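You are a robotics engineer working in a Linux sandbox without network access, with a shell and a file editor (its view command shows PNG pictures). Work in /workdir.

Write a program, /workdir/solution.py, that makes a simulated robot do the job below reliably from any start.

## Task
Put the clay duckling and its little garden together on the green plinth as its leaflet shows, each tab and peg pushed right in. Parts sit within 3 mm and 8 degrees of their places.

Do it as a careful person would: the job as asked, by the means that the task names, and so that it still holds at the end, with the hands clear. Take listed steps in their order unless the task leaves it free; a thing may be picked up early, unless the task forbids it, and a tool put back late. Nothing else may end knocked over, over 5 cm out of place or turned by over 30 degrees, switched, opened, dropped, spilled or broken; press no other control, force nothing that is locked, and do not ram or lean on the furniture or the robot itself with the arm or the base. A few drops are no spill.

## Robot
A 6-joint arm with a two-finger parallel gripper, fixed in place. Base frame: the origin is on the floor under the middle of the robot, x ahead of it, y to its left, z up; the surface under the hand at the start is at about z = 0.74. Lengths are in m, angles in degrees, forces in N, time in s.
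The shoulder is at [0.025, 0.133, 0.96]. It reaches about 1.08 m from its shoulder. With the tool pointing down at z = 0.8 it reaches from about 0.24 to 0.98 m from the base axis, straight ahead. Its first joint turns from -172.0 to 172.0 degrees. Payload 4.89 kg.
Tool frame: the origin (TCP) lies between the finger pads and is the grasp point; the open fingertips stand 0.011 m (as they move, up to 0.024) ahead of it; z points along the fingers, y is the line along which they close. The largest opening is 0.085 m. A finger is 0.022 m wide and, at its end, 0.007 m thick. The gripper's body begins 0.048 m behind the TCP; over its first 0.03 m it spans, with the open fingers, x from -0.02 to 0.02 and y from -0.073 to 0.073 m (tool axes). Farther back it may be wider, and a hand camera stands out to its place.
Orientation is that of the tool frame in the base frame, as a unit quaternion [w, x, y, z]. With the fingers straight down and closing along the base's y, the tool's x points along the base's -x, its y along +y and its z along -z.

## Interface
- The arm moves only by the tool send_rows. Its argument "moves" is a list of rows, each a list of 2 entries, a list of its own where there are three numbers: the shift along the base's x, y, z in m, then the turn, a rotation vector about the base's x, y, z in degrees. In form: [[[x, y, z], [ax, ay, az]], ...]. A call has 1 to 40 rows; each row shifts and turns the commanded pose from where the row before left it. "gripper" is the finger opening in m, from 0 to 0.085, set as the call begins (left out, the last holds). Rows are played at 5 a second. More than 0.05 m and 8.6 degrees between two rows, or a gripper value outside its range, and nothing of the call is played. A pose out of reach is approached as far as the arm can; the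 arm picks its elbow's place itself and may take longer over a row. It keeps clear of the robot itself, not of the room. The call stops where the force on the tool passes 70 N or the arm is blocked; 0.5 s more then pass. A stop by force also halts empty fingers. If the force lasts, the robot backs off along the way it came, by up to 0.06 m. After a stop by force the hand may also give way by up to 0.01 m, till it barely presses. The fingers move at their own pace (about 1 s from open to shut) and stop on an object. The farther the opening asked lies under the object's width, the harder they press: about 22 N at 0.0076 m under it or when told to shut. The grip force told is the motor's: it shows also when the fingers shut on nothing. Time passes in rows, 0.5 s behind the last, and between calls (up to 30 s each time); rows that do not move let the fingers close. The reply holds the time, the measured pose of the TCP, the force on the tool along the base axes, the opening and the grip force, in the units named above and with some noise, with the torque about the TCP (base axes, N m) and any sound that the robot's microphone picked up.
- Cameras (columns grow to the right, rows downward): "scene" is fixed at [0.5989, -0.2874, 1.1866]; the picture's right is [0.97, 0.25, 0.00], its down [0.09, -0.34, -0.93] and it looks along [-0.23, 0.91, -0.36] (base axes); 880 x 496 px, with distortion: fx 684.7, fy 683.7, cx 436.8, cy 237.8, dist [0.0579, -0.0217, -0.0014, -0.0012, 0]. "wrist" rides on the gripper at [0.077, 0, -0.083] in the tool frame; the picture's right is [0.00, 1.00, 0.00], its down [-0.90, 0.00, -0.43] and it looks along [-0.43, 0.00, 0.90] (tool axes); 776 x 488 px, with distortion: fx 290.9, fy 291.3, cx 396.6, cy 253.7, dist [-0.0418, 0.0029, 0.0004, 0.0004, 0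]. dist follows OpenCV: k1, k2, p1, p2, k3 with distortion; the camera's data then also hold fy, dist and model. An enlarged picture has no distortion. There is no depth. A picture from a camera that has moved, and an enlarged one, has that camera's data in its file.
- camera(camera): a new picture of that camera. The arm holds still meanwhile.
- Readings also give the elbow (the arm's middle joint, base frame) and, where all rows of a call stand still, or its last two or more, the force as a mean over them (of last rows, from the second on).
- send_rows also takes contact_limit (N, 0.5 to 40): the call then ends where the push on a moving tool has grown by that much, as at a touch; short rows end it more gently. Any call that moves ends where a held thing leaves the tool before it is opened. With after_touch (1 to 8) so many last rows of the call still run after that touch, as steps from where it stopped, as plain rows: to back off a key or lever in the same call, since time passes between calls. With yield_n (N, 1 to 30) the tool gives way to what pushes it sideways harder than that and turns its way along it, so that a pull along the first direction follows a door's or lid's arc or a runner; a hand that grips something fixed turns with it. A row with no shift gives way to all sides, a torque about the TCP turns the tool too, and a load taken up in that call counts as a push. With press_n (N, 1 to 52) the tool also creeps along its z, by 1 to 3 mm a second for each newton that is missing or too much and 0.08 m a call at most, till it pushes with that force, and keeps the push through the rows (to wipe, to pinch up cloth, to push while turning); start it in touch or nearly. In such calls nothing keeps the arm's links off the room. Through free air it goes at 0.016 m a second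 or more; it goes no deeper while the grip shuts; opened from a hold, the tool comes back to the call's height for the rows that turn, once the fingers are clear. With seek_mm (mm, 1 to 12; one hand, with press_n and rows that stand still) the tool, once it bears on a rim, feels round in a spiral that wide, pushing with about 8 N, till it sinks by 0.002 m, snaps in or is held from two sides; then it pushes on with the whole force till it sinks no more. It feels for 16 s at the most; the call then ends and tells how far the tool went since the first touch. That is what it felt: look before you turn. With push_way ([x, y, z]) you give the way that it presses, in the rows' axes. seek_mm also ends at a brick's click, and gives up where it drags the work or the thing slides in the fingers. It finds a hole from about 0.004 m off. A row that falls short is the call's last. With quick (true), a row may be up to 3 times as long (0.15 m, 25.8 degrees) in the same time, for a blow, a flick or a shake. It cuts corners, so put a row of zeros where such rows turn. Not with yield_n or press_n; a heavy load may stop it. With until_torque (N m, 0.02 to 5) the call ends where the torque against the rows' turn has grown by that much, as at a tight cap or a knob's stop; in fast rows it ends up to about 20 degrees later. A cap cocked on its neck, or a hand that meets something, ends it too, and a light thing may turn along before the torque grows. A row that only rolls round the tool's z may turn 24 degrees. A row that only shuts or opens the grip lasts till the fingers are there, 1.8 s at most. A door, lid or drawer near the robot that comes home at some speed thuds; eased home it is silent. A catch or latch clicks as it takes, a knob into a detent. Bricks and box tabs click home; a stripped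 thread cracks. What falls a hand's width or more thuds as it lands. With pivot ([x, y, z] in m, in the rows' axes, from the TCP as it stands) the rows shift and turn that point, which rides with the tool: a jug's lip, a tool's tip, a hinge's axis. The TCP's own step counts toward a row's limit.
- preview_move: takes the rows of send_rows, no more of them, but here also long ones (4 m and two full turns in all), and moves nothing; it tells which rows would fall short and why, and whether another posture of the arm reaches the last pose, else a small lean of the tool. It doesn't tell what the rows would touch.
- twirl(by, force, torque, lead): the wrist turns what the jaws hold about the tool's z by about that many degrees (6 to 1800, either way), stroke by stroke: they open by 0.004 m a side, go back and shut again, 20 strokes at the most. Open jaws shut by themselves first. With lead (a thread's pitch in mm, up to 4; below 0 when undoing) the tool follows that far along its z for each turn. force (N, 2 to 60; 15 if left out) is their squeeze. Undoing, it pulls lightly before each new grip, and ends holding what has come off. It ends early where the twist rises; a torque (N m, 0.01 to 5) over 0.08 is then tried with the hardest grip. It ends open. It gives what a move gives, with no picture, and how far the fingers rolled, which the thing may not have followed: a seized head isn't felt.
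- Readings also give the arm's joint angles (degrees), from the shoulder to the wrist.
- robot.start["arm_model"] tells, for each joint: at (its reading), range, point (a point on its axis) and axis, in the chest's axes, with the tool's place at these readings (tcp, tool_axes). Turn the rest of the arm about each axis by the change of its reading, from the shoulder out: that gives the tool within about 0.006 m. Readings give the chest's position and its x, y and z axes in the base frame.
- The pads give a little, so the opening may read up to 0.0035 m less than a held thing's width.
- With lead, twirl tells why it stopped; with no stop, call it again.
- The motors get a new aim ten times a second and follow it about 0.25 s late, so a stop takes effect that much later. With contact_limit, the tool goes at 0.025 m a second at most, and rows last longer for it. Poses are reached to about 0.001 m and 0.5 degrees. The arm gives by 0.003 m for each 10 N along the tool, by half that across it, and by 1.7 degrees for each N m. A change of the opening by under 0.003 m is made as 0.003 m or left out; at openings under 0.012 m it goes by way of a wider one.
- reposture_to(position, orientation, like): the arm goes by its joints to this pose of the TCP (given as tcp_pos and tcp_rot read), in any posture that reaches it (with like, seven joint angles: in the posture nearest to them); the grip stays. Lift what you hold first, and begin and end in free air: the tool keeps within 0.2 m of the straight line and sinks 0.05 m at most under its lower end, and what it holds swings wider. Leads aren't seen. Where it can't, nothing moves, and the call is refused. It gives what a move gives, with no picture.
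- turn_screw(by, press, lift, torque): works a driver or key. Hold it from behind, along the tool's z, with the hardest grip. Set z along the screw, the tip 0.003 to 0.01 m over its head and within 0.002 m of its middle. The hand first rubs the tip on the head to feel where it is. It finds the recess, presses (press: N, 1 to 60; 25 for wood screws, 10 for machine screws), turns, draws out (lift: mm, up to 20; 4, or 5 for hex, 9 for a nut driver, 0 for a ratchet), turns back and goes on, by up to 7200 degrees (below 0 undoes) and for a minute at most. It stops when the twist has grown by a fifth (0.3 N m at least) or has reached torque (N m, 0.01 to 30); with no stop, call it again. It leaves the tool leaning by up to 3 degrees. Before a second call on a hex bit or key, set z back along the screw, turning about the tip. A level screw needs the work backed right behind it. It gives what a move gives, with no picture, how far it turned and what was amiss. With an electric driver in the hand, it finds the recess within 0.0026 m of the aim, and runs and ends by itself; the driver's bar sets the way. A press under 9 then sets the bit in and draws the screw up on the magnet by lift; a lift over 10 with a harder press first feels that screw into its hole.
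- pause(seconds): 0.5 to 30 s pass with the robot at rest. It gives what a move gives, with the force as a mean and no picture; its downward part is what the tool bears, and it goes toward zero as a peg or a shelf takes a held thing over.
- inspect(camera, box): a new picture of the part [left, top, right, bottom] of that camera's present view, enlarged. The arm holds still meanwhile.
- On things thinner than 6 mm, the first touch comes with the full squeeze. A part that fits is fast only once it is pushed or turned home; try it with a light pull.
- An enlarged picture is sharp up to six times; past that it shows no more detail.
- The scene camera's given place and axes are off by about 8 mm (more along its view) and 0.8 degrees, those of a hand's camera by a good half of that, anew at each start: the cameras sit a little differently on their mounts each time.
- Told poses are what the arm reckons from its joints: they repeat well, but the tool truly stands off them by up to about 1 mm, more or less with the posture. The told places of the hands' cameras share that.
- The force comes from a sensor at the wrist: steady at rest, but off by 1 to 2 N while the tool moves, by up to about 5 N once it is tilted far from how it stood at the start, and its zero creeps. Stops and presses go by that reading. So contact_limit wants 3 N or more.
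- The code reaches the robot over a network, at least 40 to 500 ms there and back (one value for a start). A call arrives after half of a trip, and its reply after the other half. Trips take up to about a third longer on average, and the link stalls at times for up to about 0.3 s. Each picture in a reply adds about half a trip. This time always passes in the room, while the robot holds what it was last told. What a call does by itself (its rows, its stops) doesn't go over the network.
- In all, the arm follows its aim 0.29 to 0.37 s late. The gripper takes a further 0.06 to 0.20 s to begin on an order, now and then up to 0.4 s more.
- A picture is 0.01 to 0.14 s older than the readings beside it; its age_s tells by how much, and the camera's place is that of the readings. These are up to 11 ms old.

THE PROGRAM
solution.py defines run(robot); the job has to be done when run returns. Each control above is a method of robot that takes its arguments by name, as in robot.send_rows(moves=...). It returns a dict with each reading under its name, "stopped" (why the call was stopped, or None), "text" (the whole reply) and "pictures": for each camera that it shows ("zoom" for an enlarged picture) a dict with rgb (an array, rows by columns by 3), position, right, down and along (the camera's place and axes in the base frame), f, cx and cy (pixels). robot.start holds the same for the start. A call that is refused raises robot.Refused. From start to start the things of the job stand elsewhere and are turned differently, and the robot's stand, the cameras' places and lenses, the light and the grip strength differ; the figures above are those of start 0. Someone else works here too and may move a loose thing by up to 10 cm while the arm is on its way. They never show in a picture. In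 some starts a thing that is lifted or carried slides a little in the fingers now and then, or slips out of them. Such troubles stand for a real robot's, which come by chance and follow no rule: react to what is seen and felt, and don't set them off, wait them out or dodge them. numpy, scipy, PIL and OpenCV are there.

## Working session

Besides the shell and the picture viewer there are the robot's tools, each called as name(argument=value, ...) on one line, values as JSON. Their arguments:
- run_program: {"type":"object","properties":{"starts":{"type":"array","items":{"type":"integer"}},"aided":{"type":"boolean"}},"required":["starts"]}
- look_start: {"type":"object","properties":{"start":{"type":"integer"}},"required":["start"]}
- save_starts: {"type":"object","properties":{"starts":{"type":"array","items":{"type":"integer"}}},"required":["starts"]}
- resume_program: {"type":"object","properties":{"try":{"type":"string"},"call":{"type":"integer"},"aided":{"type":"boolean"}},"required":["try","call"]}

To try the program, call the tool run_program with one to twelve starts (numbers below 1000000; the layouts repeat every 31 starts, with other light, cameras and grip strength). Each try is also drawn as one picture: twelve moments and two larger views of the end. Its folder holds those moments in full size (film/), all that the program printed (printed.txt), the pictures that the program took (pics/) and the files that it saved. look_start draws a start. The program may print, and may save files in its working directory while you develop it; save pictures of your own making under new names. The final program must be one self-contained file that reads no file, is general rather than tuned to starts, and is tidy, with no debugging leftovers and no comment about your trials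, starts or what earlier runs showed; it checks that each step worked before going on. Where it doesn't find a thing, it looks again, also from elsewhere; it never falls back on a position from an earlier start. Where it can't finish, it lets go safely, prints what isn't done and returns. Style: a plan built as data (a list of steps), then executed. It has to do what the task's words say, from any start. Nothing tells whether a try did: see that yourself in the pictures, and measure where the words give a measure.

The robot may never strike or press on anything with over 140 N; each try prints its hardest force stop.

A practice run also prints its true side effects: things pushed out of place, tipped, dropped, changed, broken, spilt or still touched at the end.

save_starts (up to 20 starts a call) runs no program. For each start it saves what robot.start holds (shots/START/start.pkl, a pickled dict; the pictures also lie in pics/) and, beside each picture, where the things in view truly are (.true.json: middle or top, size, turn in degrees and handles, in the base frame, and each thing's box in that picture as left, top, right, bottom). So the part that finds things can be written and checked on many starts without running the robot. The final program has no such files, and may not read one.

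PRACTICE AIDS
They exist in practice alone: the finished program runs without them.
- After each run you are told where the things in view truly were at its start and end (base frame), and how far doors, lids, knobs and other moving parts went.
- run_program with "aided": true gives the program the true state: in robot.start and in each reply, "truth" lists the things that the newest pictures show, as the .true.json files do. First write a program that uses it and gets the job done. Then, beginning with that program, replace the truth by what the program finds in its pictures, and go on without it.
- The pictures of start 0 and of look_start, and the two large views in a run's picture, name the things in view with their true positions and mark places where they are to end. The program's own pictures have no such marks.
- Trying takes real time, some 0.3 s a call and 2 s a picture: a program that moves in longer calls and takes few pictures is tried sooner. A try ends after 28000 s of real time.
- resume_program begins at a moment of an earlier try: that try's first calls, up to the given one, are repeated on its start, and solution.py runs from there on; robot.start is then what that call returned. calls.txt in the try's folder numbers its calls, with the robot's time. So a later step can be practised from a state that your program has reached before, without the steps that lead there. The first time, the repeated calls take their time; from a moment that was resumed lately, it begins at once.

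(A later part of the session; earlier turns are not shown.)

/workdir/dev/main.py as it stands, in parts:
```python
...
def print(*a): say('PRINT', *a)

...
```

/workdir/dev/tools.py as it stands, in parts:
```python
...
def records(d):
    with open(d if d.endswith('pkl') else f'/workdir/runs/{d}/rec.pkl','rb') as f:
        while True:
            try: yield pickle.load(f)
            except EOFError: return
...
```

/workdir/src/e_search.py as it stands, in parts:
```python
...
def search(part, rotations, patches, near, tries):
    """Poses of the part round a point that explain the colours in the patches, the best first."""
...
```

```bash
cd /workdir && cut -c1-330 runs/013_start3/log.txt | grep -v "as_held" | head -230
```

```text
#26 t62 survey (30.7s) plinth s0.79 t0.0 y-45.0 [e[ 1.1  0.3 -0.1] t0 y-45.0]; tulip s0.49 t86.6 y-97.8 [e[-1.3  0.1  0.7] t86 y-98.0]; body s0.76 t0.3 y44.2 [e[ 0.9 -0.3  0.3] t0 y44.0]; head s0.79 t0.2 y-168.0 [e[0.5 0.1 0.4] t0 y-168.0]; wing s0.49 t82.9 y-150.8 [e[ 0.7 -0.8 -1.1] t83 y-152.0]; wing s0.52 t102.4 y-114.0 [e[-0
#26 t62 == attempt left foot
#30 t83 look_closely (0.8s) foot s0.80 t44.8 y81.5 [e[ 0.1 -0.1  0.1] t44 y82.0]
#30 t83 choose (6.4s) cost 4.4 w23.3 lean 45>0 goal z0.750 t0
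#37 t108 feel (0.0s) gone 1.7/3.8: 1.2:0.2/0.1 1.1:0.1/0.0 1.7:1.3/0.1
#41 t113 see_hold (0.1s) foot s0.77 t44.3 y82.2 [e[1.2 0.  0.5] t44 y82.0] d[-0.11 -0.09  0.3 ] r[ 0.89 -0.38 -0.2 ]
#41 t113 take (0.4s) opening 23.2
#44 t122 sight (0.2s) plinth s0.88 t0.0 y-44.9 [e[ 1.1 -0.   0. ] t0 y-45.0] d[ 0.02 -0.32  0.1 ] r[ 0.   -0.    0.04]
#44 t122 see_hold (0.2s) foot s0.65 t1.4 y-60.6 [e[ 1.4 -0.3 -0.1] t1 y-61.0] d[0.92 0.91 0.58] r[-0.66  1.22 -0.43]
#44 t122 compare (0.1s) foot s0.63 t0.9 y-60.7 [e[ 1.5 -0.2  0. ] t1 y-61.0] | plinth s0.85 t0.1 y-45.0 [e[ 1.1 -0.   0. ] t0 y-45.0] err 33.5 1.9 0.9 sd[0.34 0.38 0.41]
#47 t125 sight (0.2s) plinth s0.87 t0.1 y-45.0 [e[ 1.1 -0.1  0.1] t0 y-45.0] d[ 0.03 -0.06  0.09] r[ 0. -0.  0.]
#47 t125 see_hold (0.2s) foot s0.66 t0.8 y-60.8 [e[ 1.3 -0.8 -0.1] t1 y-61.0] d[0.18 0.05 0.11] r[0.03 0.44 0.25]
#47 t125 compare (0.1s) foot s0.61 t1.0 y-60.9 [e[ 1.4 -0.7 -0. ] t1 y-61.0] | plinth s0.83 t0.1 y-45.0 [e[ 1.1 -0.1  0.1] t0 y-45.0] err 16.4 0.6 0.9 sd[0.35 0.45 0.42]
#56 t139 feel (0.0s) gone 11.9/12.0: 1.4:-0.1/0.2 2.6:-0.2/0.3 4.6:-0.2/0.1 5.4:-0.2/0.2 7.6:-0.0/0.2 8.6:-0.2/0.3 10.7:-0.1/0.0 11.9:-0.2/0.3
#61 t146 feel (0.0s) gone 2.6/5.1: 1.4:0.0/0.2 2.1:1.9/0.3 2.5:4.1/0.9 2.5:6.8/1.5 2.6:9.1/2.0
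#65 t150 sight (0.2s) plinth s0.88 t0.1 y-45.0 [e[1.1 0.2 0.1] t0 y-45.0] d[-0.05  0.27 -0.06] r[ 0. -0.  0.]
#65 t150 compare (0.1s) foot s0.65 t2.0 y-61.7 [e[0.7 0.  0.7] t0 y-61.0] | plinth s0.84 t0.1 y-45.0 [e[1.1 0.2 0.1] t0 y-45.0] err 0.2 0.4 2.0 sd[0.32 0.35 0.35]
#65 t150 == attempt right foot
#69 t158 look_closely (1.0s) foot s0.65 t49.3 y-148.3 [e[ 1.2 -0.5  0.4] t47 y-148.0]
#69 t158 choose (6.6s) cost 6.8 w22.6 lean 0>0 goal z0.742 t49
#79 t184 feel (0.0s) gone 3.0/4.4: 0.9:0.5/0.4 0.9:0.5/0.4 2.0:0.3/0.2 2.3:0.2/0.2 3.0:1.0/0.2 3.0:1.5/0.3
#83 t189 see_hold (0.1s) foot s0.48 t50.6 y-141.8 [e[ 1.  -0.5  1. ] t47 y-150.0] d[ 0.1  -0.93 -0.69] r[-4.58  1.27 -5.94]
#83 t189 take (0.3s) opening 22.3
#90 t209 feel (0.0s) gone 4.1/3.5: 1.0:-0.1/0.3 2.1:0.0/0.2 3.0:0.0/0.1 2.9:0.1/0.2 4.1:-0.1/0.1
#92 t213 lay_down (5.5s) foot s0.48 t49.4 y-143.7 [e[-2.5 -1.3  1.7] t47 y-156.0]
#92 t213 == attempt right foot
#96 t219 look_closely (1.0s) foot s0.73 t49.1 y-155.5 [e[ 0.9 -0.2 -0. ] t47 y-156.0]
#96 t219 choose (9.0s) cost 9.5 w22.4 lean 8>12 goal z0.744 t45
#105 t246 feel (0.0s) gone 2.3/3.7: 1.2:0.1/0.5 1.2:0.1/0.6 2.1:0.4/0.4 2.1:0.4/0.4 2.3:2.6/0.3
#109 t251 see_hold (0.1s) foot s0.64 t51.0 y-157.6 [e[0.7 0.2 0.2] t47 y-156.0] d[ 0.27 -0.26 -0.53] r[-0.32  2.08  1.24]
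#109 t251 take (0.3s) opening 21.7
#115 t275 feel (0.0s) gone 3.8/4.0: 1.2:0.2/0.4 2.1:0.3/0.5 2.8:0.3/0.4 3.8:0.2/0.5
#117 t278 lay_down (7.5s) foot s0.64 t44.7 y14.8 [e[-0.8 -0.2  2.3] t44 y20.0]
#117 t278 == attempt right foot
#121 t285 look_closely (0.9s) foot s0.77 t45.4 y19.7 [e[ 0.6 -0.4 -0.2] t44 y20.0]
#121 t285 choose (6.2s) cost 4.8 w23.3 lean 45>2 goal z0.751 t0
#130 t311 feel (0.0s) gone 2.2/3.4: 1.3:0.3/0.3 1.2:0.3/0.3 2.2:0.5/0.3 2.2:0.6/0.3 2.2:3.7/0.9
#134 t316 see_hold (0.1s) foot s0.63 t45.3 y19.5 [e[ 0.8 -0.4  0.2] t44 y21.0] d[-0.04 -0.41 -0.17] r[-0.41 -0.11  0.71]
#134 t316 take (0.3s) opening 23.2
#137 t321 sight (0.2s) plinth s0.86 t0.1 y-45.0 [e[1.3 0.2 0.1] t0 y-45.0] d[ 0.27  0.02 -0.  ] r[ 0.   -0.   -0.01]
#137 t321 see_hold (0.2s) foot s0.67 t0.5 y-28.8 [e[1.1 0.1 0.1] t2 y-28.0] d[-0.49 -0.41  0.72] r[-0.46 -0.21 -0.32]
#137 t321 compare (0.1s) foot s0.66 t0.9 y-28.7 [e[ 1.  -0.   0.2] t2 y-28.0] | plinth s0.83 t0.1 y-45.0 [e[1.3 0.2 0.1] t0 y-45.0] err 33.7 0.2 1.0 sd[0.3  0.45 0.44]
#140 t324 sight (0.2s) plinth s0.86 t0.1 y-45.0 [e[1.2 0.1 0.1] t0 y-45.0] d[-0.1  -0.12  0.07] r[ 0.   -0.    0.01]
#140 t324 see_hold (0.3s) foot s0.66 t1.6 y-29.8 [e[ 1.4 -0.1  0.2] t2 y-29.0] d[-0.4  -0.42  0.19] r[ 1.61 -0.76  0.54]
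#140 t324 compare (0.1s) foot s0.62 t0.6 y-29.5 [e[ 1.2 -0.4  0.7] t2 y-29.0] | plinth s0.81 t0.1 y-45.0 [e[1.2 0.1 0.1] t0 y-45.0] err 17.1 0.5 0.7 sd[0.31 0.46 0.46]
#151 t340 feel (0.0s) gone 12.7/12.0: 2.2:-0.2/0.1 3.1:-0.2/0.3 5.0:-0.3/0.1 6.2:-0.4/0.1 7.8:-0.3/0.1 9.0:-0.2/0.2 11.2:-0.1/0.2 11.6:-0.0/0.4 11.5:0.0/0.3 12.7:-0.1/0.3
#155 t346 feel (0.0s) gone 1.7/4.3: 1.0:-0.2/0.4 1.4:2.8/1.0 1.7:5.4/1.8 1.7:8.1/2.4
#159 t351 sight (0.2s) plinth s0.87 t0.1 y-45.0 [e[1.3 0.  0.1] t0 y-45.0] d[ 0.1  -0.03 -0.06] r[ 0. -0.  0.]
#159 t351 compare (0.1s) foot s0.65 t1.6 y-28.8 [e[ 1.3 -0.5  0.7] t1 y-29.0] | plinth s0.84 t0.1 y-45.0 [e[1.3 0.  0.1] t0 y-45.0] err 0.3 0.5 1.5 sd[0.31 0.41 0.4 ]
#159 t351 == attempt toadstool
#163 t359 look_closely (1.1s) toadstool s0.73 t0.9 y82.7 [e[0.5 0.3 1.4] t1 y68.0]
#163 t359 choose (4.0s) cost 0.0 w27.2 lean 0>1 goal z0.751 t0
#170 t377 see_hold (0.1s) toadstool s0.85 t1.5 y83.0 [e[ 0.9 -0.1  1.1] t2 y68.0] d[-0.41  0.31  0.06] r[ 0.88  0.04 -0.35]
#170 t377 take (0.3s) opening 26.0
#173 t383 sight (0.2s) plinth s0.88 t0.1 y-45.0 [e[ 1.1  0.2 -0.1] t0 y-45.0] d[-0.28  0.14 -0.16] r[ 0.01 -0.    0.02]
#173 t383 see_hold (0.2s) toadstool s0.86 t0.1 y-135.1 [e[0.6 0.4 0.4] t0 y-150.0] d[ 1.37 -0.56  0.5 ] r[ 0.03 -0.08 -0.02]
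#173 t383 compare (0.0s) toadstool s0.85 t0.1 y-134.8 [e[0.7 0.3 0.6] t0 y-150.0] | plinth s0.85 t0.1 y-45.0 [e[ 1.   0.2 -0.1] t0 y-45.0] err 33.7 1.9 0.2 sd[0.27 0.31 0.34]
#176 t386 sight (0.2s) plinth s0.86 t0.1 y-45.0 [e[1.  0.1 0.1] t0 y-45.0] d[ 0.01 -0.1   0.18] r[ 0. -0. -0.]
#176 t386 see_hold (0.3s) toadstool s0.85 t0.1 y-135.3 [e[ 0.1 -0.4  0.5] t0 y-150.0] d[ 0.03  0.37 -0.02] r[-0.07  0.09  0.49]
#176 t386 compare (0.1s) toadstool s0.83 t0.1 y-135.7 [e[ 0.2 -0.5  0.7] t0 y-150.0] | plinth s0.83 t0.1 y-45.0 [e[1.  0.1 0.1] t0 y-45.0] err 16.6 0.1 0.2 sd[0.28 0.32 0.35]
#185 t400 feel (0.0s) gone 11.9/12.0: 1.4:-0.1/0.1 3.4:-0.1/0.2 4.2:0.0/0.3 6.3:-0.2/0.5 7.3:-0.4/0.3 9.5:-0.3/0.1 10.4:-0.1/0.1 11.9:-0.2/0.2
#189 t406 feel (0.0s) gone 1.9/5.1: 1.8:-0.0/0.3 1.9:2.3/0.2 1.9:6.8/0.9 1.9:8.9/1.5
#193 t410 sight (0.2s) plinth s0.87 t0.1 y-45.0 [e[1.  0.2 0. ] t0 y-45.0] d[-0.04  0.1  -0.08] r[ 0.   -0.    0.02]
#193 t410 compare (0.1s) toadstool s0.74 t0.2 y-135.0 [e[ 0.4 -0.2  0.3] t0 y-150.0] | plinth s0.84 t0.1 y-45.0 [e[1.  0.2 0.1] t0 y-45.0] err 0.3 0.3 0.3 sd[0.28 0.31 0.35]
#193 t410 == attempt tulip
#197 t418 look_closely (1.1s) tulip s0.77 t86.8 y-97.8 [e[-1.2 -0.1  0.9] t86 y-98.0]
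#197 t418 choose (6.0s) cost 1.4 w22.3 lean 0>0 goal z0.747 t87
#204 t440 see_hold (0.1s) tulip s0.68 t85.6 y-97.0 [e[-0.5  0.2  1. ] t86 y-97.0] d[-0.07  0.25  0.67] r[-0.33  0.91 -0.66]
#204 t440 take (0.3s) opening 19.5
#211 t460 feel (0.0s) gone 2.2/3.0: 0.5:0.3/0.6 1.4:0.4/0.4 1.4:0.4/0.4 2.2:0.7/0.5 2.2:3.0/0.9
#213 t465 lay_down (5.6s) tulip s0.68 t86.7 y-149.9 [e[-1.2  0.6  1.5] t86 y-150.0]
#213 t465 == attempt tulip
#217 t472 look_closely (0.9s) tulip s0.78 t86.9 y-149.4 [e[-0.   0.8  0.9] t86 y-150.0]
#217 t472 choose (1.3s) cost 1.4 w18.6 lean 60>27 goal z0.751 t0
#225 t491 feel (0.0s) gone 2.5/4.5: 1.4:0.3/0.1 1.4:0.3/0.2 2.2:0.3/0.3 2.5:2.5/0.6
#229 t496 see_hold (0.1s) tulip s0.75 t86.5 y-149.8 [e[-0.3  1.3  1. ] t86 y-150.0] d[ 0.16  0.13 -0.09] r[-1.09 -0.14 -0.49]
#229 t496 take (0.3s) opening 17.7
#232 t502 sight (0.2s) plinth s0.87 t0.1 y-45.0 [e[1.1 0.3 0.1] t0 y-45.0] d[0.15 0.15 0.03] r[-0.   -0.   -0.06]
#232 t502 see_hold (0.3s) tulip s0.80 t0.3 y-135.1 [e[0.1 0.5 2.5] t1 y-145.0] d[-2.27  0.17 -2.17] r[ 0.19 -0.17  0.11]
#232 t502 compare (0.1s) tulip s0.81 t0.5 y-135.2 [e[0.4 0.1 2.9] t1 y-145.0] | plinth s0.83 t0.1 y-45.0 [e[1.1 0.3 0.1] t0 y-45.0] err 37.6 0.5 0.4 sd[0.34 0.4  0.35]
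#235 t505 sight (0.2s) plinth s0.84 t0.1 y-45.0 [e[ 1.3 -0.1 -0.2] t0 y-45.0] d[ 0.19 -0.39 -0.27] r[-0.   -0.    0.03]
#235 t505 see_hold (0.3s) tulip s0.80 t0.1 y-135.2 [e[ 1.1 -0.3  2.5] t0 y-145.0] d[ 0.65  0.27 -0.13] r[-0.05  0.01  0.04]
#235 t505 compare (0.1s) tulip s0.78 t0.1 y-135.2 [e[ 1.1 -0.4  2.6] t0 y-145.0] | plinth s0.80 t0.1 y-45.0 [e[ 1.3 -0.1 -0.2] t0 y-45.0] err 16.6 1.0 0.1 sd[0.36 0.43 0.37]
#245 t521 feel (0.0s) gone 12.2/12.0: 1.0:0.1/0.2 2.9:-0.1/0.1 3.9:-0.1/0.0 5.4:0.1/0.2 7.0:0.0/0.2 8.1:0.1/0.1 10.0:0.1/0.2 11.2:0.4/0.5 12.2:0.3/0.2
#248 t525 feel (0.0s) gone 0.7/4.8: 0.6:2.3/0.3 0.6:5.0/0.7 0.7:8.8/1.5
#252 t530 sight (0.2s) plinth s0.85 t0.1 y-45.0 [e[ 1.3 -0.1  0. ] t0 y-45.0] d[-0.06 -0.04  0.21] r[-0. -0.  0.]
#252 t530 compare (0.1s) tulip s0.75 t0.1 y-135.1 [e[ 1.4 -0.3  2.7] t0 y-145.0] | plinth s0.81 t0.1 y-45.0 [e[ 1.3 -0.1  0. ] t0 y-45.0] err 0.5 0.4 0.1 sd[0.31 0.37 0.35]
#252 t530 == attempt egg
#256 t537 look_closely (1.0s) egg s0.90 t0.3 y-8.3 [e[ 0.7 -0.1  0.9] t0 y53.0]
#256 t537 choose (3.5s) cost 0.0 w22.0 lean 0>0 goal z0.750 t0
#263 t555 see_hold (0.1s) egg s0.77 t0.7 y-8.3 [e[0.3 0.2 0.7] t1 y53.0] d[-0.18 -0.42  0.2 ] r[-0.53 -0.02 -0.  ]
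#263 t555 take (0.3s) opening 21.1
#266 t561 sight (0.2s) plinth s0.85 t0.1 y-45.0 [e[ 1.4  0.  -0.1] t0 y-45.0] d[ 0.15  0.12 -0.14] r[-0.   -0.    0.04]
#266 t561 see_hold (0.3s) egg s0.73 t0.6 y-135.0 [e[ 1.1 -0.7  0.1] t0 y-73.0] d[-0.99  1.11  0.15] r[-0.55  0.27  0.09]
#266 t561 compare (0.1s) egg s0.70 t0.6 y-135.4 [e[ 1.  -0.6  0.3] t0 y-73.0] | plinth s0.79 t0.1 y-45.0 [e[ 1.4  0.  -0.1] t0 y-45.0] err 34.0 1.3 0.5 sd[0.29 0.32 0.32]
#269 t564 sight (0.2s) plinth s0.81 t0.1 y-45.0 [e[ 1.2  0.1 -0. ] t0 y-45.0] d[-0.18  0.08  0.07] r[-0.   -0.    0.01]
#269 t564 see_hold (0.3s) egg s0.74 t0.5 y-135.4 [e[ 1.1 -0.9  0.3] t1 y-73.0] d[ 0.2  -0.06  0.31] r[0.17 0.4  0.07]
#269 t564 compare (0.1s) egg s0.72 t0.3 y-135.7 [e[ 0.9 -0.8  0.6] t1 y-73.0] | plinth s0.75 t0.1 y-45.0 [e[ 1.3  0.1 -0. ] t0 y-45.0] err 17.2 0.2 0.4 sd[0.29 0.32 0.33]
#278 t578 feel (0.0s) gone 12.3/12.0: 1.8:-0.1/0.3 2.8:-0.0/0.2 4.9:-0.1/0.4 5.9:-0.1/0.3 7.5:-0.0/0.2 9.4:-0.1/0.3 10.2:-0.2/0.2 12.3:0.1/0.3
#282 t584 feel (0.0s) gone 1.7/4.7: 0.9:0.2/0.3 1.7:2.1/0.8 1.7:4.9/1.3 1.7:8.9/2.3
#286 t589 sight (0.2s) plinth s0.82 t0.1 y-45.0 [e[ 1.3 -0.  -0. ] t0 y-45.0] d[ 0.   -0.17 -0.04] r[-0. -0.  0.]
#286 t589 compare (0.1s) egg s0.74 t0.6 y-137.1 [e[ 1.6 -0.8  0.8] t0 y-73.0] | plinth s0.77 t0.1 y-45.0 [e[ 1.3 -0.  -0. ] t0 y-45.0] err 0.4 0.2 0.5 sd[0.29 0.32 0.32]
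#286 t589 == attempt body
#290 t597 look_closely (1.9s) body s0.83 t0.1 y43.9 [e[ 1.1 -0.5  0.7] t0 y44.0]
#290 t597 choose (3.0s) cost 0.4 w53.4 lean 30>30 goal z0.762 t0
#298 t622 see_hold (0.2s) body s0.78 t0.5 y43.3 [e[0.9 0.1 0.6] t0 y43.0] d[0.06 0.24 0.16] r[-0.09  0.25  0.73]
#298 t622 take (0.4s) opening 54.2
#301 t628 sight (0.2s) plinth s0.94 t0.1 y-45.0 [e[ 1.1  0.1 -0. ] t0 y-45.0] d[-0.12  0.1   0.02] r[-0.    0.    0.03]
#301 t628 see_hold (0.3s) body s0.76 t0.2 y-44.9 [e[0.8 0.3 0.4] t0 y-45.0] d[-0.23 -0.67  0.28] r[-0.16 -0.16  0.01]
#301 t628 compare (0.1s) body s0.73 t0.2 y-45.0 [e[0.8 0.3 0.4] t0 y-45.0] | plinth s0.93 t0.1 y-45.0 [e[1.1 0.1 0. ] t0 y-45.0] err 122.8 0.8 0.2 sd[0.27 0.29 0.32]
#304 t631 sight (0.2s) plinth s0.95 t0.1 y-45.0 [e[ 0.9  0.3 -0.1] t0 y-45.0] d[-0.2   0.16 -0.17] r[-0.    0.    0.01]
#304 t631 see_hold (0.3s) body s0.76 t0.5 y-45.0 [e[ 0.6 -0.1  0.5] t0 y-45.0] d[-0.28 -0.06 -0.07] r[ 0.14 -0.19  0.  ]
#304 t631 compare (0.1s) body s0.73 t0.3 y-45.0 [e[ 0.6 -0.2  0.6] t0 y-45.0] | plinth s0.93 t0.1 y-45.0 [e[ 0.9  0.3 -0.1] t0 y-45.0] err 106.2 0.4 0.3 sd[0.27 0.29 0.31]
#313 t645 feel (0.0s) gone 11.9/12.0: 1.2:-0.1/0.1 3.4:-0.1/0.3 4.4:-0.2/0.3 6.5:-0.2/0.1 7.5:-0.2/0.0 8.6:-0.1/0.1 10.6:-0.1/0.0 11.9:-0.1/0.1
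#331 t671 feel (0.1s) gone 88.1/88.1: 4.9:-0.2/0.2 10.1:-0.3/0.2 15.2:-0.4/0.2 20.0:-0.2/0.2 25.2:-0.3/0.1 29.7:-0.4/0.3 35.0:-0.2/0.4 40.1:-0.0/0.3 44.9:-0.1/0.4 50.1:-0.1/0.3 54.4:-0.2/0.2 59.7:-0.2/0.5 65.1:-0.1/0.2 70.4:-0.1/0.1 75.0:-0.1/0.2 80.1:-0.4/0.2 85.1:-0.3/0.1 88.1:-0.1/0.1
#336 t678 feel (0.0s) gone 3.1/6.0: 1.1:-0.0/0.0 2.4:-0.0/0.2 3.1:3.3/0.6 3.1:5.0/1.2 3.1:8.9/1.7
#340 t682 sight (0.2s) plinth s0.84 t0.1 y-44.9 [e[ 1.1 -0.7 -0. ] t0 y-45.0] d[ 0.13 -0.02  0.08] r[-0.    0.    0.04]
#340 t682 compare (0.1s) body s0.68 t0.2 y-45.1 [e[ 0.7 -0.6  0.5] t0 y-45.0] | plinth s0.80 t0.1 y-44.9 [e[ 1.1 -0.7  0. ] t0 y-45.0] err -0.0 0.5 0.2 sd[0.26 0.29 0.33]
#340 t682 == attempt tail
#344 t690 look_closely (1.5s) tail s0.82 t75.8 y89.6 [e[0.5 0.  1. ] t76 y89.0]
#344 t690 choose (0.6s) cost 2.6 w15.0 lean 15>10 goal z0.793 t51
#350 t704 feel (0.0s) gone 0.5/2.4: 0.5:1.5/0.6 0.5:2.0/0.6
#354 t709 see_hold (0.1s) tail s0.77 t76.5 y89.4 [e[ 1.6 -0.3  0.6] t76 y89.0] d[ 0.11 -0.47 -0.04] r[0.61 0.82 0.21]
#354 t709 take (0.3s) opening 14.3
#357 t715 sight (0.2s) plinth s0.88 t0.1 y-45.0 [e[ 1.2 -0.8  0. ] t0 y-45.0] d[ 0.08 -0.1  -0.  ] r[ 0.   -0.   -0.04]
#357 t715 see_hold (0.2s) tail s0.81 t50.4 y134.8 [e[ 1.5 -0.1 -0.2] t50 y134.0] d[-0.23 -0.15  0.78] r[ 0.33 -0.54  0.08]
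#357 t715 compare (0.0s) tail s0.79 t50.6 y134.6 [e[ 1.4 -0.2  0. ] t50 y134.0] | body s0.71 t0.2 y-45.2 [e[ 0.8 -0.6  0.3] t0 y-45.0] err 33.8 0.3 0.8 sd[0.33 0.37 0.43]
#360 t718 sight (0.2s) plinth s0.86 t0.1 y-45.0 [e[ 1.1 -0.8  0.1] t0 y-45.0] d[-0.08  0.    0.08] r[ 0.    0.   -0.01]
#360 t718 see_hold (0.3s) tail s0.81 t50.3 y134.8 [e[1.6 0.  0.5] t51 y134.0] d[-0.3  -0.13  0.44] r[-0.55 -0.64 -0.17]
#360 t718 compare (0.1s) tail s0.80 t50.3 y134.5 [e[ 1.3 -0.2  0.9] t51 y134.0] | body s0.70 t0.0 y-45.3 [e[ 0.6 -0.6  0.4] t0 y-45.0] err 17.5 0.3 1.0 sd[0.34 0.67 0.5 ]
#371 t735 feel (0.0s) gone 12.7/12.0: 1.5:-0.2/0.3 2.9:-0.2/0.1 4.3:-0.1/0.1 6.0:0.0/0.2 7.2:0.3/0.1 9.0:0.1/0.3 9.9:0.3/0.5 11.6:-0.0/0.2 11.6:-0.1/0.3 12.7:0.0/0.2
#378 t745 feel (0.0s) gone 3.7/4.3: 1.0:0.5/0.5 2.8:0.1/0.4 3.4:2.7/0.8 3.4:3.5/0.6 3.6:6.5/1.2 3.6:7.6/0.6 3.7:8.8/1.3
#382 t749 sight (0.2s) plinth s0.86 t0.1 y-45.0 [e[ 1.2  0.2 -0.1] t0 y-45.0] d[ 0.07 -0.   -0.15] r[ 0.    0.   -0.01]
#382 t749 compare (0.1s) tail s0.66 t55.6 y132.6 [e[ 0.8 -0.3  0.9] t59 y135.0] | body s0.71 t0.0 y-45.4 [e[ 1.3 -0.   0.4] t0 y-45.0] err -2.1 1.0 5.1 sd[0.41 1.24 0.71]
#382 t749 == attempt right wing
#386 t757 look_closely (1.7s) wing s0.74 t101.8 y-114.0 [e[ 0.8 -0.3  1.1] t102 y-114.0]
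#386 t757 choose (3.3s) cost 4.0 w22.7 lean 60>15 goal z0.791 t56
#393 t776 feel (0.0s) gone 0.0/2.2: 0.0:2.3/1.1 0.0:2.4/1.0 0.0:3.6/0.1
#397 t781 see_hold (0.2s) wing s0.70 t101.6 y-114.0 [e[0.8 0.2 0.8] t102 y-114.0] d[0.05 0.28 0.24] r[-0.01 -0.05  0.04]
#397 t781 take (0.3s) opening 22.3
#400 t790 sight (0.2s) plinth s0.84 t0.1 y-45.0 [e[ 1.2  0.1 -0.1] t0 y-45.0] d[ 0.08 -0.1  -0.02] r[-0.   -0.    0.02]
#400 t790 see_hold (0.3s) wing s0.70 t56.9 y48.8 [e[ 1.4 -0.6  0.4] t56 y48.0] d[-0.61  0.73 -1.72] r[-6.66  1.03 -5.87]
#400 t790 compare (0.1s) wing s0.68 t56.7 y48.7 [e[ 1.4 -0.5  0.8] t56 y48.0] | body s0.65 t0.0 y-45.2 [e[ 1.4 -0.3  0.2] t0 y-45.0] err 35.6 1.6 8.8 sd[0.31 0.34 0.44]
#403 t793 sight (0.2s) plinth s0.84 t0.1 y-45.0 [e[ 1.3  0.  -0.2] t0 y-45.0] d[ 0.08 -0.03 -0.1 ] r[ 0. -0.  0.]
#403 t793 see_hold (0.3s) wing s0.67 t55.4 y44.3 [e[ 1.2 -0.1 -0.2] t55 y44.0] d[-0.1   0.01  0.26] r[ 0.92 -0.41  0.93]
#403 t793 compare (0.1s) wing s0.66 t55.2 y44.2 [e[ 1.2 -0.1 -0.1] t55 y44.0] | body s0.65 t0.0 y-45.1 [e[ 1.4 -0.3  0.2] t0 y-45.0] err 16.2 0.6 1.9 sd[0.3  0.34 0.41]
#413 t809 feel (0.0s) gone 12.2/12.0: 1.9:-0.2/0.4 3.6:-0.0/0.3 5.1:0.0/0.2 6.5:-0.1/0.1 7.8:0.5/1.0 9.2:0.6/0.6 10.9:0.4/0.2 11.7:0.1/0.5 12.2:0.2/0.1
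#418 t816 feel (0.0s) gone 4.6/4.8: 1.8:0.4/0.4 3.0:0.7/1.1 4.4:1.3/0.9 4.4:1.1/0.9 4.6:2.7/1.3
#422 t820 sight (0.2s) plinth s0.85 t0.1 y-45.0 [e[ 1.4 -0.1 -0. ] t0 y-45.0] d[ 0.12 -0.15  0.16] r[0.   0.   0.01]
#422 t820 compare (0.1s) wing s0.44 t58.6 y44.5 [e[ 1.4 -0.   2.2] t64 y43.0] | body s0.64 t0.0 y-45.5 [e[ 1.1 -1.   0.3] t0 y-45.0] err -1.1 0.7 3.0 sd[0.32 0.39 0.55]
#422 t820 == attempt left wing
#426 t828 look_closely (1.5s) wing s0.82 t83.2 y-152.2 [e[ 1.6 -0.5 -0.1] t83 y-152.0]
#426 t828 choose (3.1s) cost 7.2 w22.4 lean 23>17 goal z0.791 t56
#432 t845 feel (0.0s) gone 0.1/2.2: -0.1:0.3/0.4 0.1:2.8/0.3
PRINT left wing: the fingers missed the wing
#437 t854 == attempt left wing
#441 t861 look_closely (1.7s) wing s0.79 t83.3 y-153.7 [e[ 1.  -0.7 -0.2] t83 y-154.0]
#441 t861 choose (3.3s) cost 7.3 w26.6 lean 15>27 goal z0.791 t56
#446 t880 feel (0.0s) gone 0.3/2.0: 0.3:1.9/0.1
#450 t886 see_hold (0.1s) wing s0.24 t79.8 y-166.5 [e[-2.4 -4.7  0.2] t87 y-128.0] d[-5.29  5.04 -0.06] r[ 0.87 -0.83 14.41]
#450 t886 take (0.3s) opening 21.7
#451 t890 play (0.0s) STOPPED stopped in row 5: the held thing left the tool; the commanded pose is now the measured one
PRINT left wing: the arm was stopped: stopped in row 5: the held thing left the tool; the commanded pose is now the measured one
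#465 t916 survey (12.7s) plinth s0.78 t0.0 y-45.0 [e[ 1.6  0.5 -0.1] t0 y-45.0]; head s0.78 t0.2 y-168.1 [e[1.1 0.2 0.3] t0 y-168.0]; tail s0.27 t75.5 y159.5; wing s0.52 t73.9 y107.4 [e[ 0.8 -0.3 -1.1] t82 y109.0]; wing s0.29 t158.0 y47.5; wing s0.35 t92.0 y-21.4; hat s0.62 t0.5 y-144.0 [e[ 1.8 -0.5  0.9] t0 y-10.0]; collar s0.7
#465 t916 == attempt left wing
#469 t935 look_closely (1.5s) wing s0.77 t81.3 y108.6 [e[ 0.6 -0.4 -0.2] t82 y109.0]
#469 t935 choose (4.5s) cost 5.1 w23.1 lean 15>15 goal z0.791 t56
#476 t957 feel (0.0s) gone 0.9/2.6: 0.9:0.5/0.4 0.8:0.5/0.4 0.9:2.9/0.9
#480 t962 see_hold (0.1s) wing s0.67 t80.4 y104.7 [e[0.9 0.4 0.2] t82 y105.0] d[-0.4   1.26  0.12] r[-2.21 -0.68  3.31]
#480 t962 take (0.3s) opening 22.0
#481 t967 play (0.0s) STOPPED stopped in row 19: the held thing left the tool; the commanded pose is now the measured one
PRINT left wing: the arm was stopped: stopped in row 19: the held thing left the tool; the commanded pose is now the measured one
#495 t992 survey (13.1s) plinth s0.80 t0.0 y-45.0 [e[1.6 0.4 0.1] t0 y-45.0]; head s0.80 t0.1 y-168.5 [e[1.  0.1 0.3] t0 y-168.0]; wing s0.69 t86.9 y137.7 [e[1.7 0.4 0.4] t86 y-41.0]; wing s0.27 t101.7 y165.8; wing s0.31 t151.7 y43.3; hat s0.61 t0.7 y-107.0 [e[ 1.7 -0.4  1.1] t0 y-10.0]; collar s0.71 t0.9 y-72.8 [e[ 1.1 -0.6 -0.
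#495 t992 == attempt left wing
#499 t1012 look_closely (2.2s) wing s0.79 t85.6 y138.6 [e[1.2 0.1 0.8] t86 y-41.0]; beak s0.82 t76.9 y128.4 [e[ 1.3 -0.5  1. ] t77 y129.0]
#499 t1012 choose (0.4s) None
PRINT left wing: the wing cannot be gripped
#500 t1016 == attempt left wing
#504 t1023 look_closely (2.1s) wing s0.80 t85.3 y138.4 [e[1.1 0.1 0.5] t86 y-41.0]; beak s0.79 t77.2 y128.5 [e[ 1.4 -0.3  0.5] t77 y129.0]
#504 t1023 choose (0.4s) None
PRINT left wing: the wing cannot be gripped
#505 t1027 == attempt left wing
#509 t1033 look_closely (2.4s) wing s0.81 t85.2 y138.3 [e[1.2 0.2 0.4] t86 y-41.0]; beak s0.79 t77.2 y128.7 [e[ 1.5 -0.3  0.5] t77 y129.0]
#509 t1033 choose (0.4s) None
PRINT left wing: the wing cannot be gripped
GAVE UP left wing the left wing could not be set in
#510 t1037 == attempt collar
#514 t1044 look_closely (1.0s) collar s0.93 t0.2 y-73.0 [e[ 0.8 -0.6  0.2] t0 y-73.0]
#514 t1044 choose (0.6s) cost 1.6 w44.3 lean 0>0 goal z0.809 t0
#523 t1065 feel (0.0s) gone 2.4/3.3: -0.1:0.2/0.2 1.0:0.1/0.1 1.0:0.1/0.1 2.0:0.1/0.1 2.4:1.6/0.4
#527 t1071 see_hold (0.2s) collar s0.84 t0.3 y-73.2 [e[ 1.1 -0.4  0.9] t0 y-73.0] d[-0.21  0.8  -0.25] r[ 0.03 -0.13  0.13]
#527 t1071 take (0.3s) opening 44.0
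#530 t1075 sight (0.2s) plinth s0.88 t0.0 y-45.1 [e[ 1.4 -0.   0.1] t0 y-45.0] d[-0.13 -0.45 -0.03] r[-0.   -0.   -0.15]
#530 t1075 see_hold (0.3s) collar s0.86 t0.2 y-48.5 [e[ 1.5 -0.7  0.4] t0 y-48.0] d[ 0.37 -0.5  -0.03] r[ 0.2  -0.14  3.47]
#530 t1075 compare (0.1s) collar s0.85 t0.3 y-48.6 [e[ 1.4 -0.7  0.5] t0 y-48.0] | plinth s0.89 t0.0 y-45.1 [e[ 1.4 -0.   0.1] t0 y-45.0] err 77.3 0.2 3.5 sd[0.32 0.28 0.35]
#533 t1078 sight (0.2s) plinth s0.88 t0.0 y-45.1 [e[ 1.2  0.1 -0.1] t0 y-45.0] d[-0.16  0.12 -0.17] r[-0.   -0.   -0.02]
#533 t1078 see_hold (0.3s) collar s0.85 t0.6 y-45.3 [e[ 0.9 -0.2  0.3] t0 y-45.0] d[-0.02  0.17  0.07] r[-0.14 -0.11  0.06]
#533 t1078 compare (0.1s) collar s0.84 t0.5 y-45.3 [e[ 0.9 -0.2  0.4] t0 y-45.0] | plinth s0.86 t0.0 y-45.1 [e[ 1.2  0.1 -0. ] t0 y-45.0] err 60.3 0.6 0.5 sd[0.33 0.27 0.35]
#542 t1092 feel (0.0s) gone 11.9/12.0: 2.2:-0.2/0.1 2.9:-0.1/0.2 5.1:0.3/0.4 6.1:0.2/0.3 8.2:-0.0/0.3 9.3:0.0/0.3 10.8:-0.1/0.0 11.9:0.1/0.0
#551 t1105 feel (0.0s) gone 42.1/42.1: 5.3:-0.1/0.0 10.3:-0.1/0.1 15.0:-0.2/0.0 20.3:-0.1/0.1 25.5:-0.0/0.2 30.4:0.0/0.2 35.0:-0.1/0.1 40.0:-0.0/0.1 42.1:0.1/0.2
#555 t1111 feel (0.0s) gone 1.9/6.0: 1.7:-0.1/0.2 1.8:2.0/0.2 1.9:6.3/1.1 1.9:8.5/1.5
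#559 t1115 sight (0.2s) plinth s0.82 t0.0 y-45.0 [e[1.3 0.1 0.1] t0 y-45.0] d[ 0.12 -0.04  0.12] r[ 0.  -0.   0.1]
#559 t1115 compare (0.1s) collar s0.66 t0.3 y-45.8 [e[ 1.6 -0.4  0.7] t0 y-45.0] | plinth s0.77 t0.0 y-45.0 [e[1.3 0.1 0.2] t0 y-45.0] err 1.4 0.2 0.9 sd[0.29 0.28 0.32]
#559 t1115 == attempt head
#563 t1123 look_closely (1.6s) head s0.78 t0.1 y-168.0 [e[0.9 0.2 0.7] t0 y-168.0]
#563 t1123 choose (2.9s) cost 0.0 w41.4 lean 0>0 goal z0.817 t0
#570 t1140 see_hold (0.1s) head s0.86 t0.1 y-167.4 [e[ 0.9 -0.4  1. ] t0 y-168.0] d[ 0.25 -0.55 -0.43] r[ 0.03 -0.06 -0.19]
#570 t1140 take (0.3s) opening 41.2
#573 t1146 sight (0.2s) plinth s0.92 t0.0 y-45.0 [e[ 1.4 -0.1  0. ] t0 y-45.0] d[ 0.13 -0.13 -0.12] r[-0.   -0.   -0.01]
#573 t1146 see_hold (0.3s) head s0.83 t0.1 y-45.1 [e[ 1.3 -0.3  0.9] t0 y-46.0] d[1.28 0.05 0.67] r[0.01 0.08 0.18]
#573 t1146 compare (0.1s) head s0.80 t0.1 y-45.1 [e[ 1.3 -0.3  0.9] t0 y-46.0] | plinth s0.91 t0.0 y-45.0 [e[ 1.4 -0.   0.1] t0 y-45.0] err 68.6 1.0 0.2 sd[0.3  0.32 0.34]
#576 t1149 sight (0.2s) plinth s0.89 t0.0 y-45.0 [e[ 1.4 -0.1 -0. ] t0 y-45.0] d[-0.03 -0.12 -0.17] r[ 0.   -0.    0.03]
#576 t1149 see_hold (0.3s) head s0.83 t0.2 y-45.0 [e[ 0.7 -0.   1.2] t0 y-46.0] d[-0.24  0.17 -0.3 ] r[ 0.21  0.12 -0.07]
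#576 t1149 compare (0.1s) head s0.81 t0.2 y-45.0 [e[ 0.7 -0.1  1.1] t0 y-46.0] | plinth s0.88 t0.0 y-45.0 [e[ 1.3 -0.   0.1] t0 y-45.0] err 51.9 0.6 0.2 sd[0.29 0.32 0.33]
#585 t1163 feel (0.0s) gone 12.2/12.0: 1.1:-0.0/0.1 3.0:-0.1/0.1 4.0:-0.1/0.2 6.3:0.2/0.1 7.3:0.3/0.1 9.1:0.1/0.2 10.0:0.0/0.2 12.2:0.0/0.2
#592 t1173 feel (0.0s) gone 33.2/33.2: 4.6:0.1/0.1 9.7:-0.1/0.4 14.4:0.2/0.1 19.9:0.1/0.1 24.8:-0.1/0.2 30.0:0.1/0.2 33.2:-0.1/0.2
#596 t1179 feel (0.0s) gone 1.2/6.0: 1.1:0.1/0.2 1.1:2.5/0.2 1.2:6.6/0.7 1.2:8.6/1.2
#600 t1182 sight (0.2s) plinth s0.87 t0.0 y-45.0 [e[1.4 0.2 0. ] t0 y-45.0] d[ 0.11  0.18 -0.03] r[ 0.   -0.    0.03]
#600 t1182 compare (0.1s) head s0.70 t0.1 y-45.3 [e[ 1.5 -0.8  0.7] t0 y-46.0] | plinth s0.86 t0.0 y-45.0 [e[1.4 0.1 0.1] t0 y-45.0] err 1.4 0.0 0.3 sd[0.28 0.3  0.33]
#600 t1182 == attempt beak
#604 t1190 look_closely (2.4s) wing s0.82 t85.3 y138.5 [e[1.1 0.2 0.5] t86 y-41.0]; beak s0.84 t77.0 y128.7 [e[ 1.4 -0.3  0.6] t77 y129.0]
#604 t1190 choose (0.9s) None
PRINT beak: the beak cannot be gripped
#605 t1195 == attempt beak
#609 t1202 look_closely (2.4s) wing s0.78 t85.5 y138.5 [e[1.1 0.2 0.4] t86 y-41.0]; beak s0.81 t77.7 y128.7 [e[ 1.4 -0.2  0.4] t77 y129.0]
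#609 t1202 choose (0.9s) None
PRINT beak: the beak cannot be gripped
#610 t1206 == attempt beak
#614 t1213 look_closely (2.3s) wing s0.79 t85.5 y138.5 [e[1.1 0.2 0.2] t86 y-41.0]; beak s0.81 t77.8 y128.6 [e[ 1.4 -0.2  0.3] t77 y129.0]
#614 t1213 choose (0.8s) None
```

```bash
cd /workdir && cat > dev/lg.py <<'E'
# lg.py RUN[,RUN] step-regex [line-regex] [width] [max attempts]
import sys,re
w=int(sys.argv[4]) if len(sys.argv)>4 else 210; mx=int(sys.argv[5]) if len(sys.argv)>5 else 99
for d in sys.argv[1].split(','):
    on=False; k=0; print('-----',d)
    for l in open(f'/workdir/runs/{d}/log.txt'):
        if '== attempt' in l:
            on=bool(re.search(sys.argv[2],l.split('attempt')[1])); k+=on
        if on and k<=mx and re.search(sys.argv[3] if len(sys.argv)>3 and sys.argv[3] else r'^(?!.*(as_held|sight))',l):
            l=re.sub(r' \(\d+\.\ds\)| t\d+(?= )| sd\[.*|; the commanded.*','',l.rstrip()); l=re.sub(r'\s+',' ',l).replace('[ ','[').replace(' ]',']'); print(l[:w])
E
python3 dev/lg.py 013_start3,013_start0,013_start9 hat 'attempt|compare|feel|PRINT|look' 230 3
```

```text
----- 013_start3
#630 == attempt hat
#634 look_closely hat s0.83 t0.1 y-109.3 [e[0.9 -0.7 1.1] y-10.0]
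#644 compare hat s0.92 t0.4 y-165.6 [e[1. -0.3 0.8] y-65.0] | plinth s0.92 t0.0 y-44.9 [e[1.3 0.1 0.] y-45.0] err 32.2 0.8 0.4
#647 compare hat s0.91 t0.1 y-165.8 [e[1. -0.8 1.] y-65.0] | plinth s0.91 t0.0 y-44.9 [e[1.4 -0.2 -0.] y-45.0] err 16.5 0.5 0.1
#654 feel gone 3.5/12.0: 1.0:0.2/0.2 3.1:0.0/0.2 3.5:1.3/0.6 3.5:4.5/0.1 3.5:6.5/0.6 3.5:8.4/1.1
PRINT hat: the hat does not go in
#656 == attempt hat
#659 compare hat s0.93 t0.1 y-179.5 [e[0.9 -0.8 0.6] y-79.0] | plinth s0.80 t0.0 y-44.9 [e[1.1 0. -0.1] y-45.0] err 33.0 0.2 0.1
#662 compare hat s0.90 t0.1 y180.0 [e[1.2 -0.5 0.] y-79.0] | plinth s0.77 t0.1 y-44.9 [e[1.1 0.1 -0.2] y-45.0] err 15.6 0.3 0.1
#668 feel gone 2.7/12.0: 1.7:-0.1/0.3 2.6:0.2/0.3 2.7:3.7/1.1 2.7:5.8/1.5 2.7:7.7/1.9
PRINT hat: the hat does not go in
#670 == attempt hat
#673 compare hat s0.94 t0.3 y-179.9 [e[0.9 -0.7 0.7] y-79.0] | plinth s0.80 t0.1 y-44.9 [e[1.1 0.3 -0.] y-45.0] err 32.1 0.2 0.3
#676 compare hat s0.90 t0.4 y179.9 [e[1.1 -0.7 0.2] y-79.0] | plinth s0.77 t0.1 y-44.9 [e[1. 0.1 -0.] y-45.0] err 15.6 0.2 0.3
#682 feel gone 2.4/12.0: 1.7:-0.1/0.2 2.3:0.4/0.0 2.4:4.0/0.8 2.4:6.1/1.2 2.4:8.0/1.7
PRINT hat: the hat does not go in
----- 013_start0
#730 == attempt hat
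#734 look_closely hat s0.81 t0.2 y5.9 [e[1.3 -0.5 0.4] y-173.0]
PRINT hat: the plinth has been moved
#750 feel gone 2.5/3.4: 0.8:-0.2/0.5 2.0:0.0/0.4 2.5:1.3/0.3
#764 == attempt hat
#768 look_closely hat s0.80 t0.2 y-149.8 [e[1.4 -1. 1.3] y31.0]
#778 compare hat s0.89 t0.4 y165.7 [e[1.3 -0.8 0.3] y-13.0] | plinth s0.93 t0.0 y-45.2 [e[1.2 -0.6 -0.3] y-45.0] err 32.0 1.4 0.4
#781 compare hat s0.90 t0.1 y165.8 [e[0.8 -1.1 0.2] y-13.0] | plinth s0.91 t0.0 y-45.1 [e[1.4 -0.7 -0.3] y-45.0] err 15.9 0.6 0.1
#787 feel gone 2.1/12.0: 1.9:0.0/0.1 2.1:2.1/0.1 2.1:6.7/0.8 2.1:6.8/0.7 2.1:8.5/1.4
PRINT hat: the hat does not go in
#789 == attempt hat
#792 compare hat s0.87 t0.1 y-179.6 [e[1.2 -0.3 0.2] y1.0] | plinth s0.91 t0.0 y-45.2 [e[1.3 -0.5 -0.3] y-45.0] err 32.0 0.2 0.2
#795 compare hat s0.87 t0.1 y-179.5 [e[1.3 -0.2 0.2] y1.0] | plinth s0.88 t0.0 y-45.1 [e[1.2 -0.4 -0.2] y-45.0] err 15.8 0.1 0.1
#800 feel gone 2.2/12.0: 2.2:0.3/0.6 2.2:2.5/0.9 2.2:6.5/1.7 2.2:8.3/1.5
PRINT hat: the hat does not go in
----- 013_start9
#953 == attempt hat
#957 look_closely hat s0.72 t0.2 y118.2 [e[-2.2 -1.3 1.] y117.0]
#967 compare hat s0.87 t0.1 y-73.9 [e[-2.1 0.3 0.2] y-75.0] | plinth s0.39 t0.0 y137.1 [e[1. -3.7 -7.3] y-43.0] err 31.9 0.5 0.1
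#970 compare hat s0.87 t0.7 y-74.1 [e[-1.6 0.3 -0.4] y-75.0] | plinth s0.35 t0.0 y137.1 [e[1.1 -3.5 -7.3] y-43.0] err 17.3 0.4 0.7
#981 feel gone 5.5/12.0: 0.4:2.4/0.9 0.5:5.1/1.3 0.9:8.4/2.6 1.7:7.9/2.5 2.2:6.1/1.7 3.0:6.5/2.6 3.1:6.4/2.5 4.6:6.0/2.8 5.4:5.8/1.8 5.5:9.1/2.2
PRINT hat: the hat does not go in
#983 == attempt hat
#986 compare hat s0.81 t22.8 y-42.8 [e[-2.1 -0.1 -0.1] y-45.0] | plinth s0.45 t0.0 y137.1 [e[0.1 -4.5 -7.] y-43.0] err 33.3 4.7 22.8
PRINT hat: the plinth has been moved
#997 feel gone 3.0/3.5: 0.7:0.5/0.3 1.9:0.6/0.5 1.8:0.6/0.7 2.7:0.9/0.9 3.0:3.5/0.6
#1011 == attempt hat
#1015 look_closely hat s0.72 t0.2 y125.4 [e[-0.9 -1.6 0.8] y-152.0]
#1025 compare hat s0.88 t0.6 y121.6 [e[-1.9 -1.6 -0.2] y-156.0] | plinth s0.87 t0.0 y137.1 [e[-1.6 -2. 0.5] y-43.0] err 32.7 1.5 0.6
#1028 compare hat s0.85 t0.2 y119.8 [e[-1.5 -1.6 0.8] y-156.0] | plinth s0.78 t0.0 y137.1 [e[-1.5 -2.4 0.3] y-43.0] err 15.8 0.1 0.2
#1033 feel gone 2.9/12.0: 2.1:-0.2/0.7 2.6:0.9/0.6 2.6:4.2/1.0 2.9:8.1/2.0
PRINT hat: the hat does not go in
```

```bash
cd /workdir && python3 - <<'E'
import sys; sys.path.insert(0,'/workdir/dev')
from tools import *
for s in (0,1,3,5,9,12):
    T={}
    for r in records(f'013_start{s}'):
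        if r[0]=='state': continue
        for x in r[2].get('truth') or []:
            if x['centre'][2]>.79 and ('wing' in x['name'] or 'tail' in x['name'] or 'beak' in x['name'] or 'head' in x['name'] or 'collar' in x['name'] or 'plinth' in x['name']): T[x.get('id',x['name'])]=x
            if 'body' in x['name']: T['body']=x
        last=r[2].get('truth') or last
    print(s)
    P=[x for x in last if 'plinth' in x['name']][0]
    import numpy as np
    a=np.radians(P['yaw']); R=np.array([[np.cos(a),np.sin(a),0],[-np.sin(a),np.cos(a),0],[0,0,1]])
    for x in last:
        if x['centre'][2]>.78 and 'leaflet' not in x['name']: print('  ',x['name'],(R@(np.array(x['centre'])-[*P['centre'][:2],.74])*1000).round(1),x['tilt'],(x['yaw']-P['yaw']+180)%360-180)
print(last[0])
E
```

```text
0
   green plinth [ 0.  0. 62.] 0 0.0
   duckling body [-0.   9.9 45. ] 0 -2.0
   bow collar [ 0.7  7.8 73. ] 0 0.0
   duckling head [-0.   9.9 96. ] 0 0.0
   duckling beak [ -0.  -18.4  96. ] 82 0.0
   duckling hat [ -0.    9.9 142. ] 0 45.0
1
   green plinth [ 0.  0. 62.] 0 0.0
   duckling body [-0.9  9.2 45. ] 0 0.0
   duckling tail [ 0.1 37.5 62. ] 59 179.0
   bow collar [-0.1  7.1 73. ] 0 0.0
   duckling head [-0.2  9.9 96. ] 0 0.0
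   duckling beak [  0.3 -19.8  95. ] 89 1.0
   duckling hat [ -0.9   9.2 143. ] 0 -55.0
3
   green plinth [ 0.  0. 62.] 0 0.0
   duckling body [-0.7 10.6 45. ] 0 0.0
   duckling wing [31.8  9.2 61. ] 64 90.0
   duckling tail [-0.  38.2 62. ] 59 -180.0
   bow collar [ 0.   8.5 73. ] 0 0.0
   duckling head [ 0.  11.3 96. ] 0 -1.0
   duckling hat [ -0.7  10.6 142. ] 0 -47.0
5
   green plinth [ 0.  0. 62.] 0 0.0
   duckling body [ 0.   9.9 45. ] 0 -1.0
   duckling tail [ 0.7 37.5 62. ] 59 179.0
   bow collar [ 0.   7.1 73. ] 0 0.0
   duckling head [ 0.   9.9 96. ] 0 0.0
   duckling beak [ -0.7 -20.5  94. ] 91 -1.0
   duckling hat [  0.    2.8 143. ] 0 133.0
9
   green plinth [ 0.  0. 62.] 0 0.0
   duckling body [ 1.1 10.6 45. ] 0 0.0
   duckling wing [32.9 10.2 61. ] 64 90.0
   duckling wing [-31.5  10.3  61. ] 64 -91.0
   duckling tail [ 1.3 38.2 62. ] 59 -180.0
   bow collar [ 0.2  7.1 73. ] 0 0.0
   duckling head [ 0.3  9.9 96. ] 0 0.0
   duckling beak [  0.2 -14.9  96. ] 76 0.0
   duckling hat [  1.1  -9.9 144. ] 0 -125.0
12
   green plinth [ 0.  0. 62.] 0 0.0
   duckling body [-0.5  9.8 45. ] 0 0.0
   duckling tail [-0.5 37.7 62. ] 59 -180.0
   bow collar [-0.3  7.6 73. ] 0 0.0
   duckling head [-0.2 10.8 96. ] 0 0.0
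   duckling beak [  0.1 -19.3  95. ] 87 0.0
   duckling hat [  0.4   9.5 142. ] 0 30.0
{'name': 'green plinth', 'centre': [0.449, 0.543, 0.802], 'size': [0.154, 0.116, 0.123], 'yaw': 111.0, 'tilt': 0, 'foot_top_z': [0.74, 0.863]}
```

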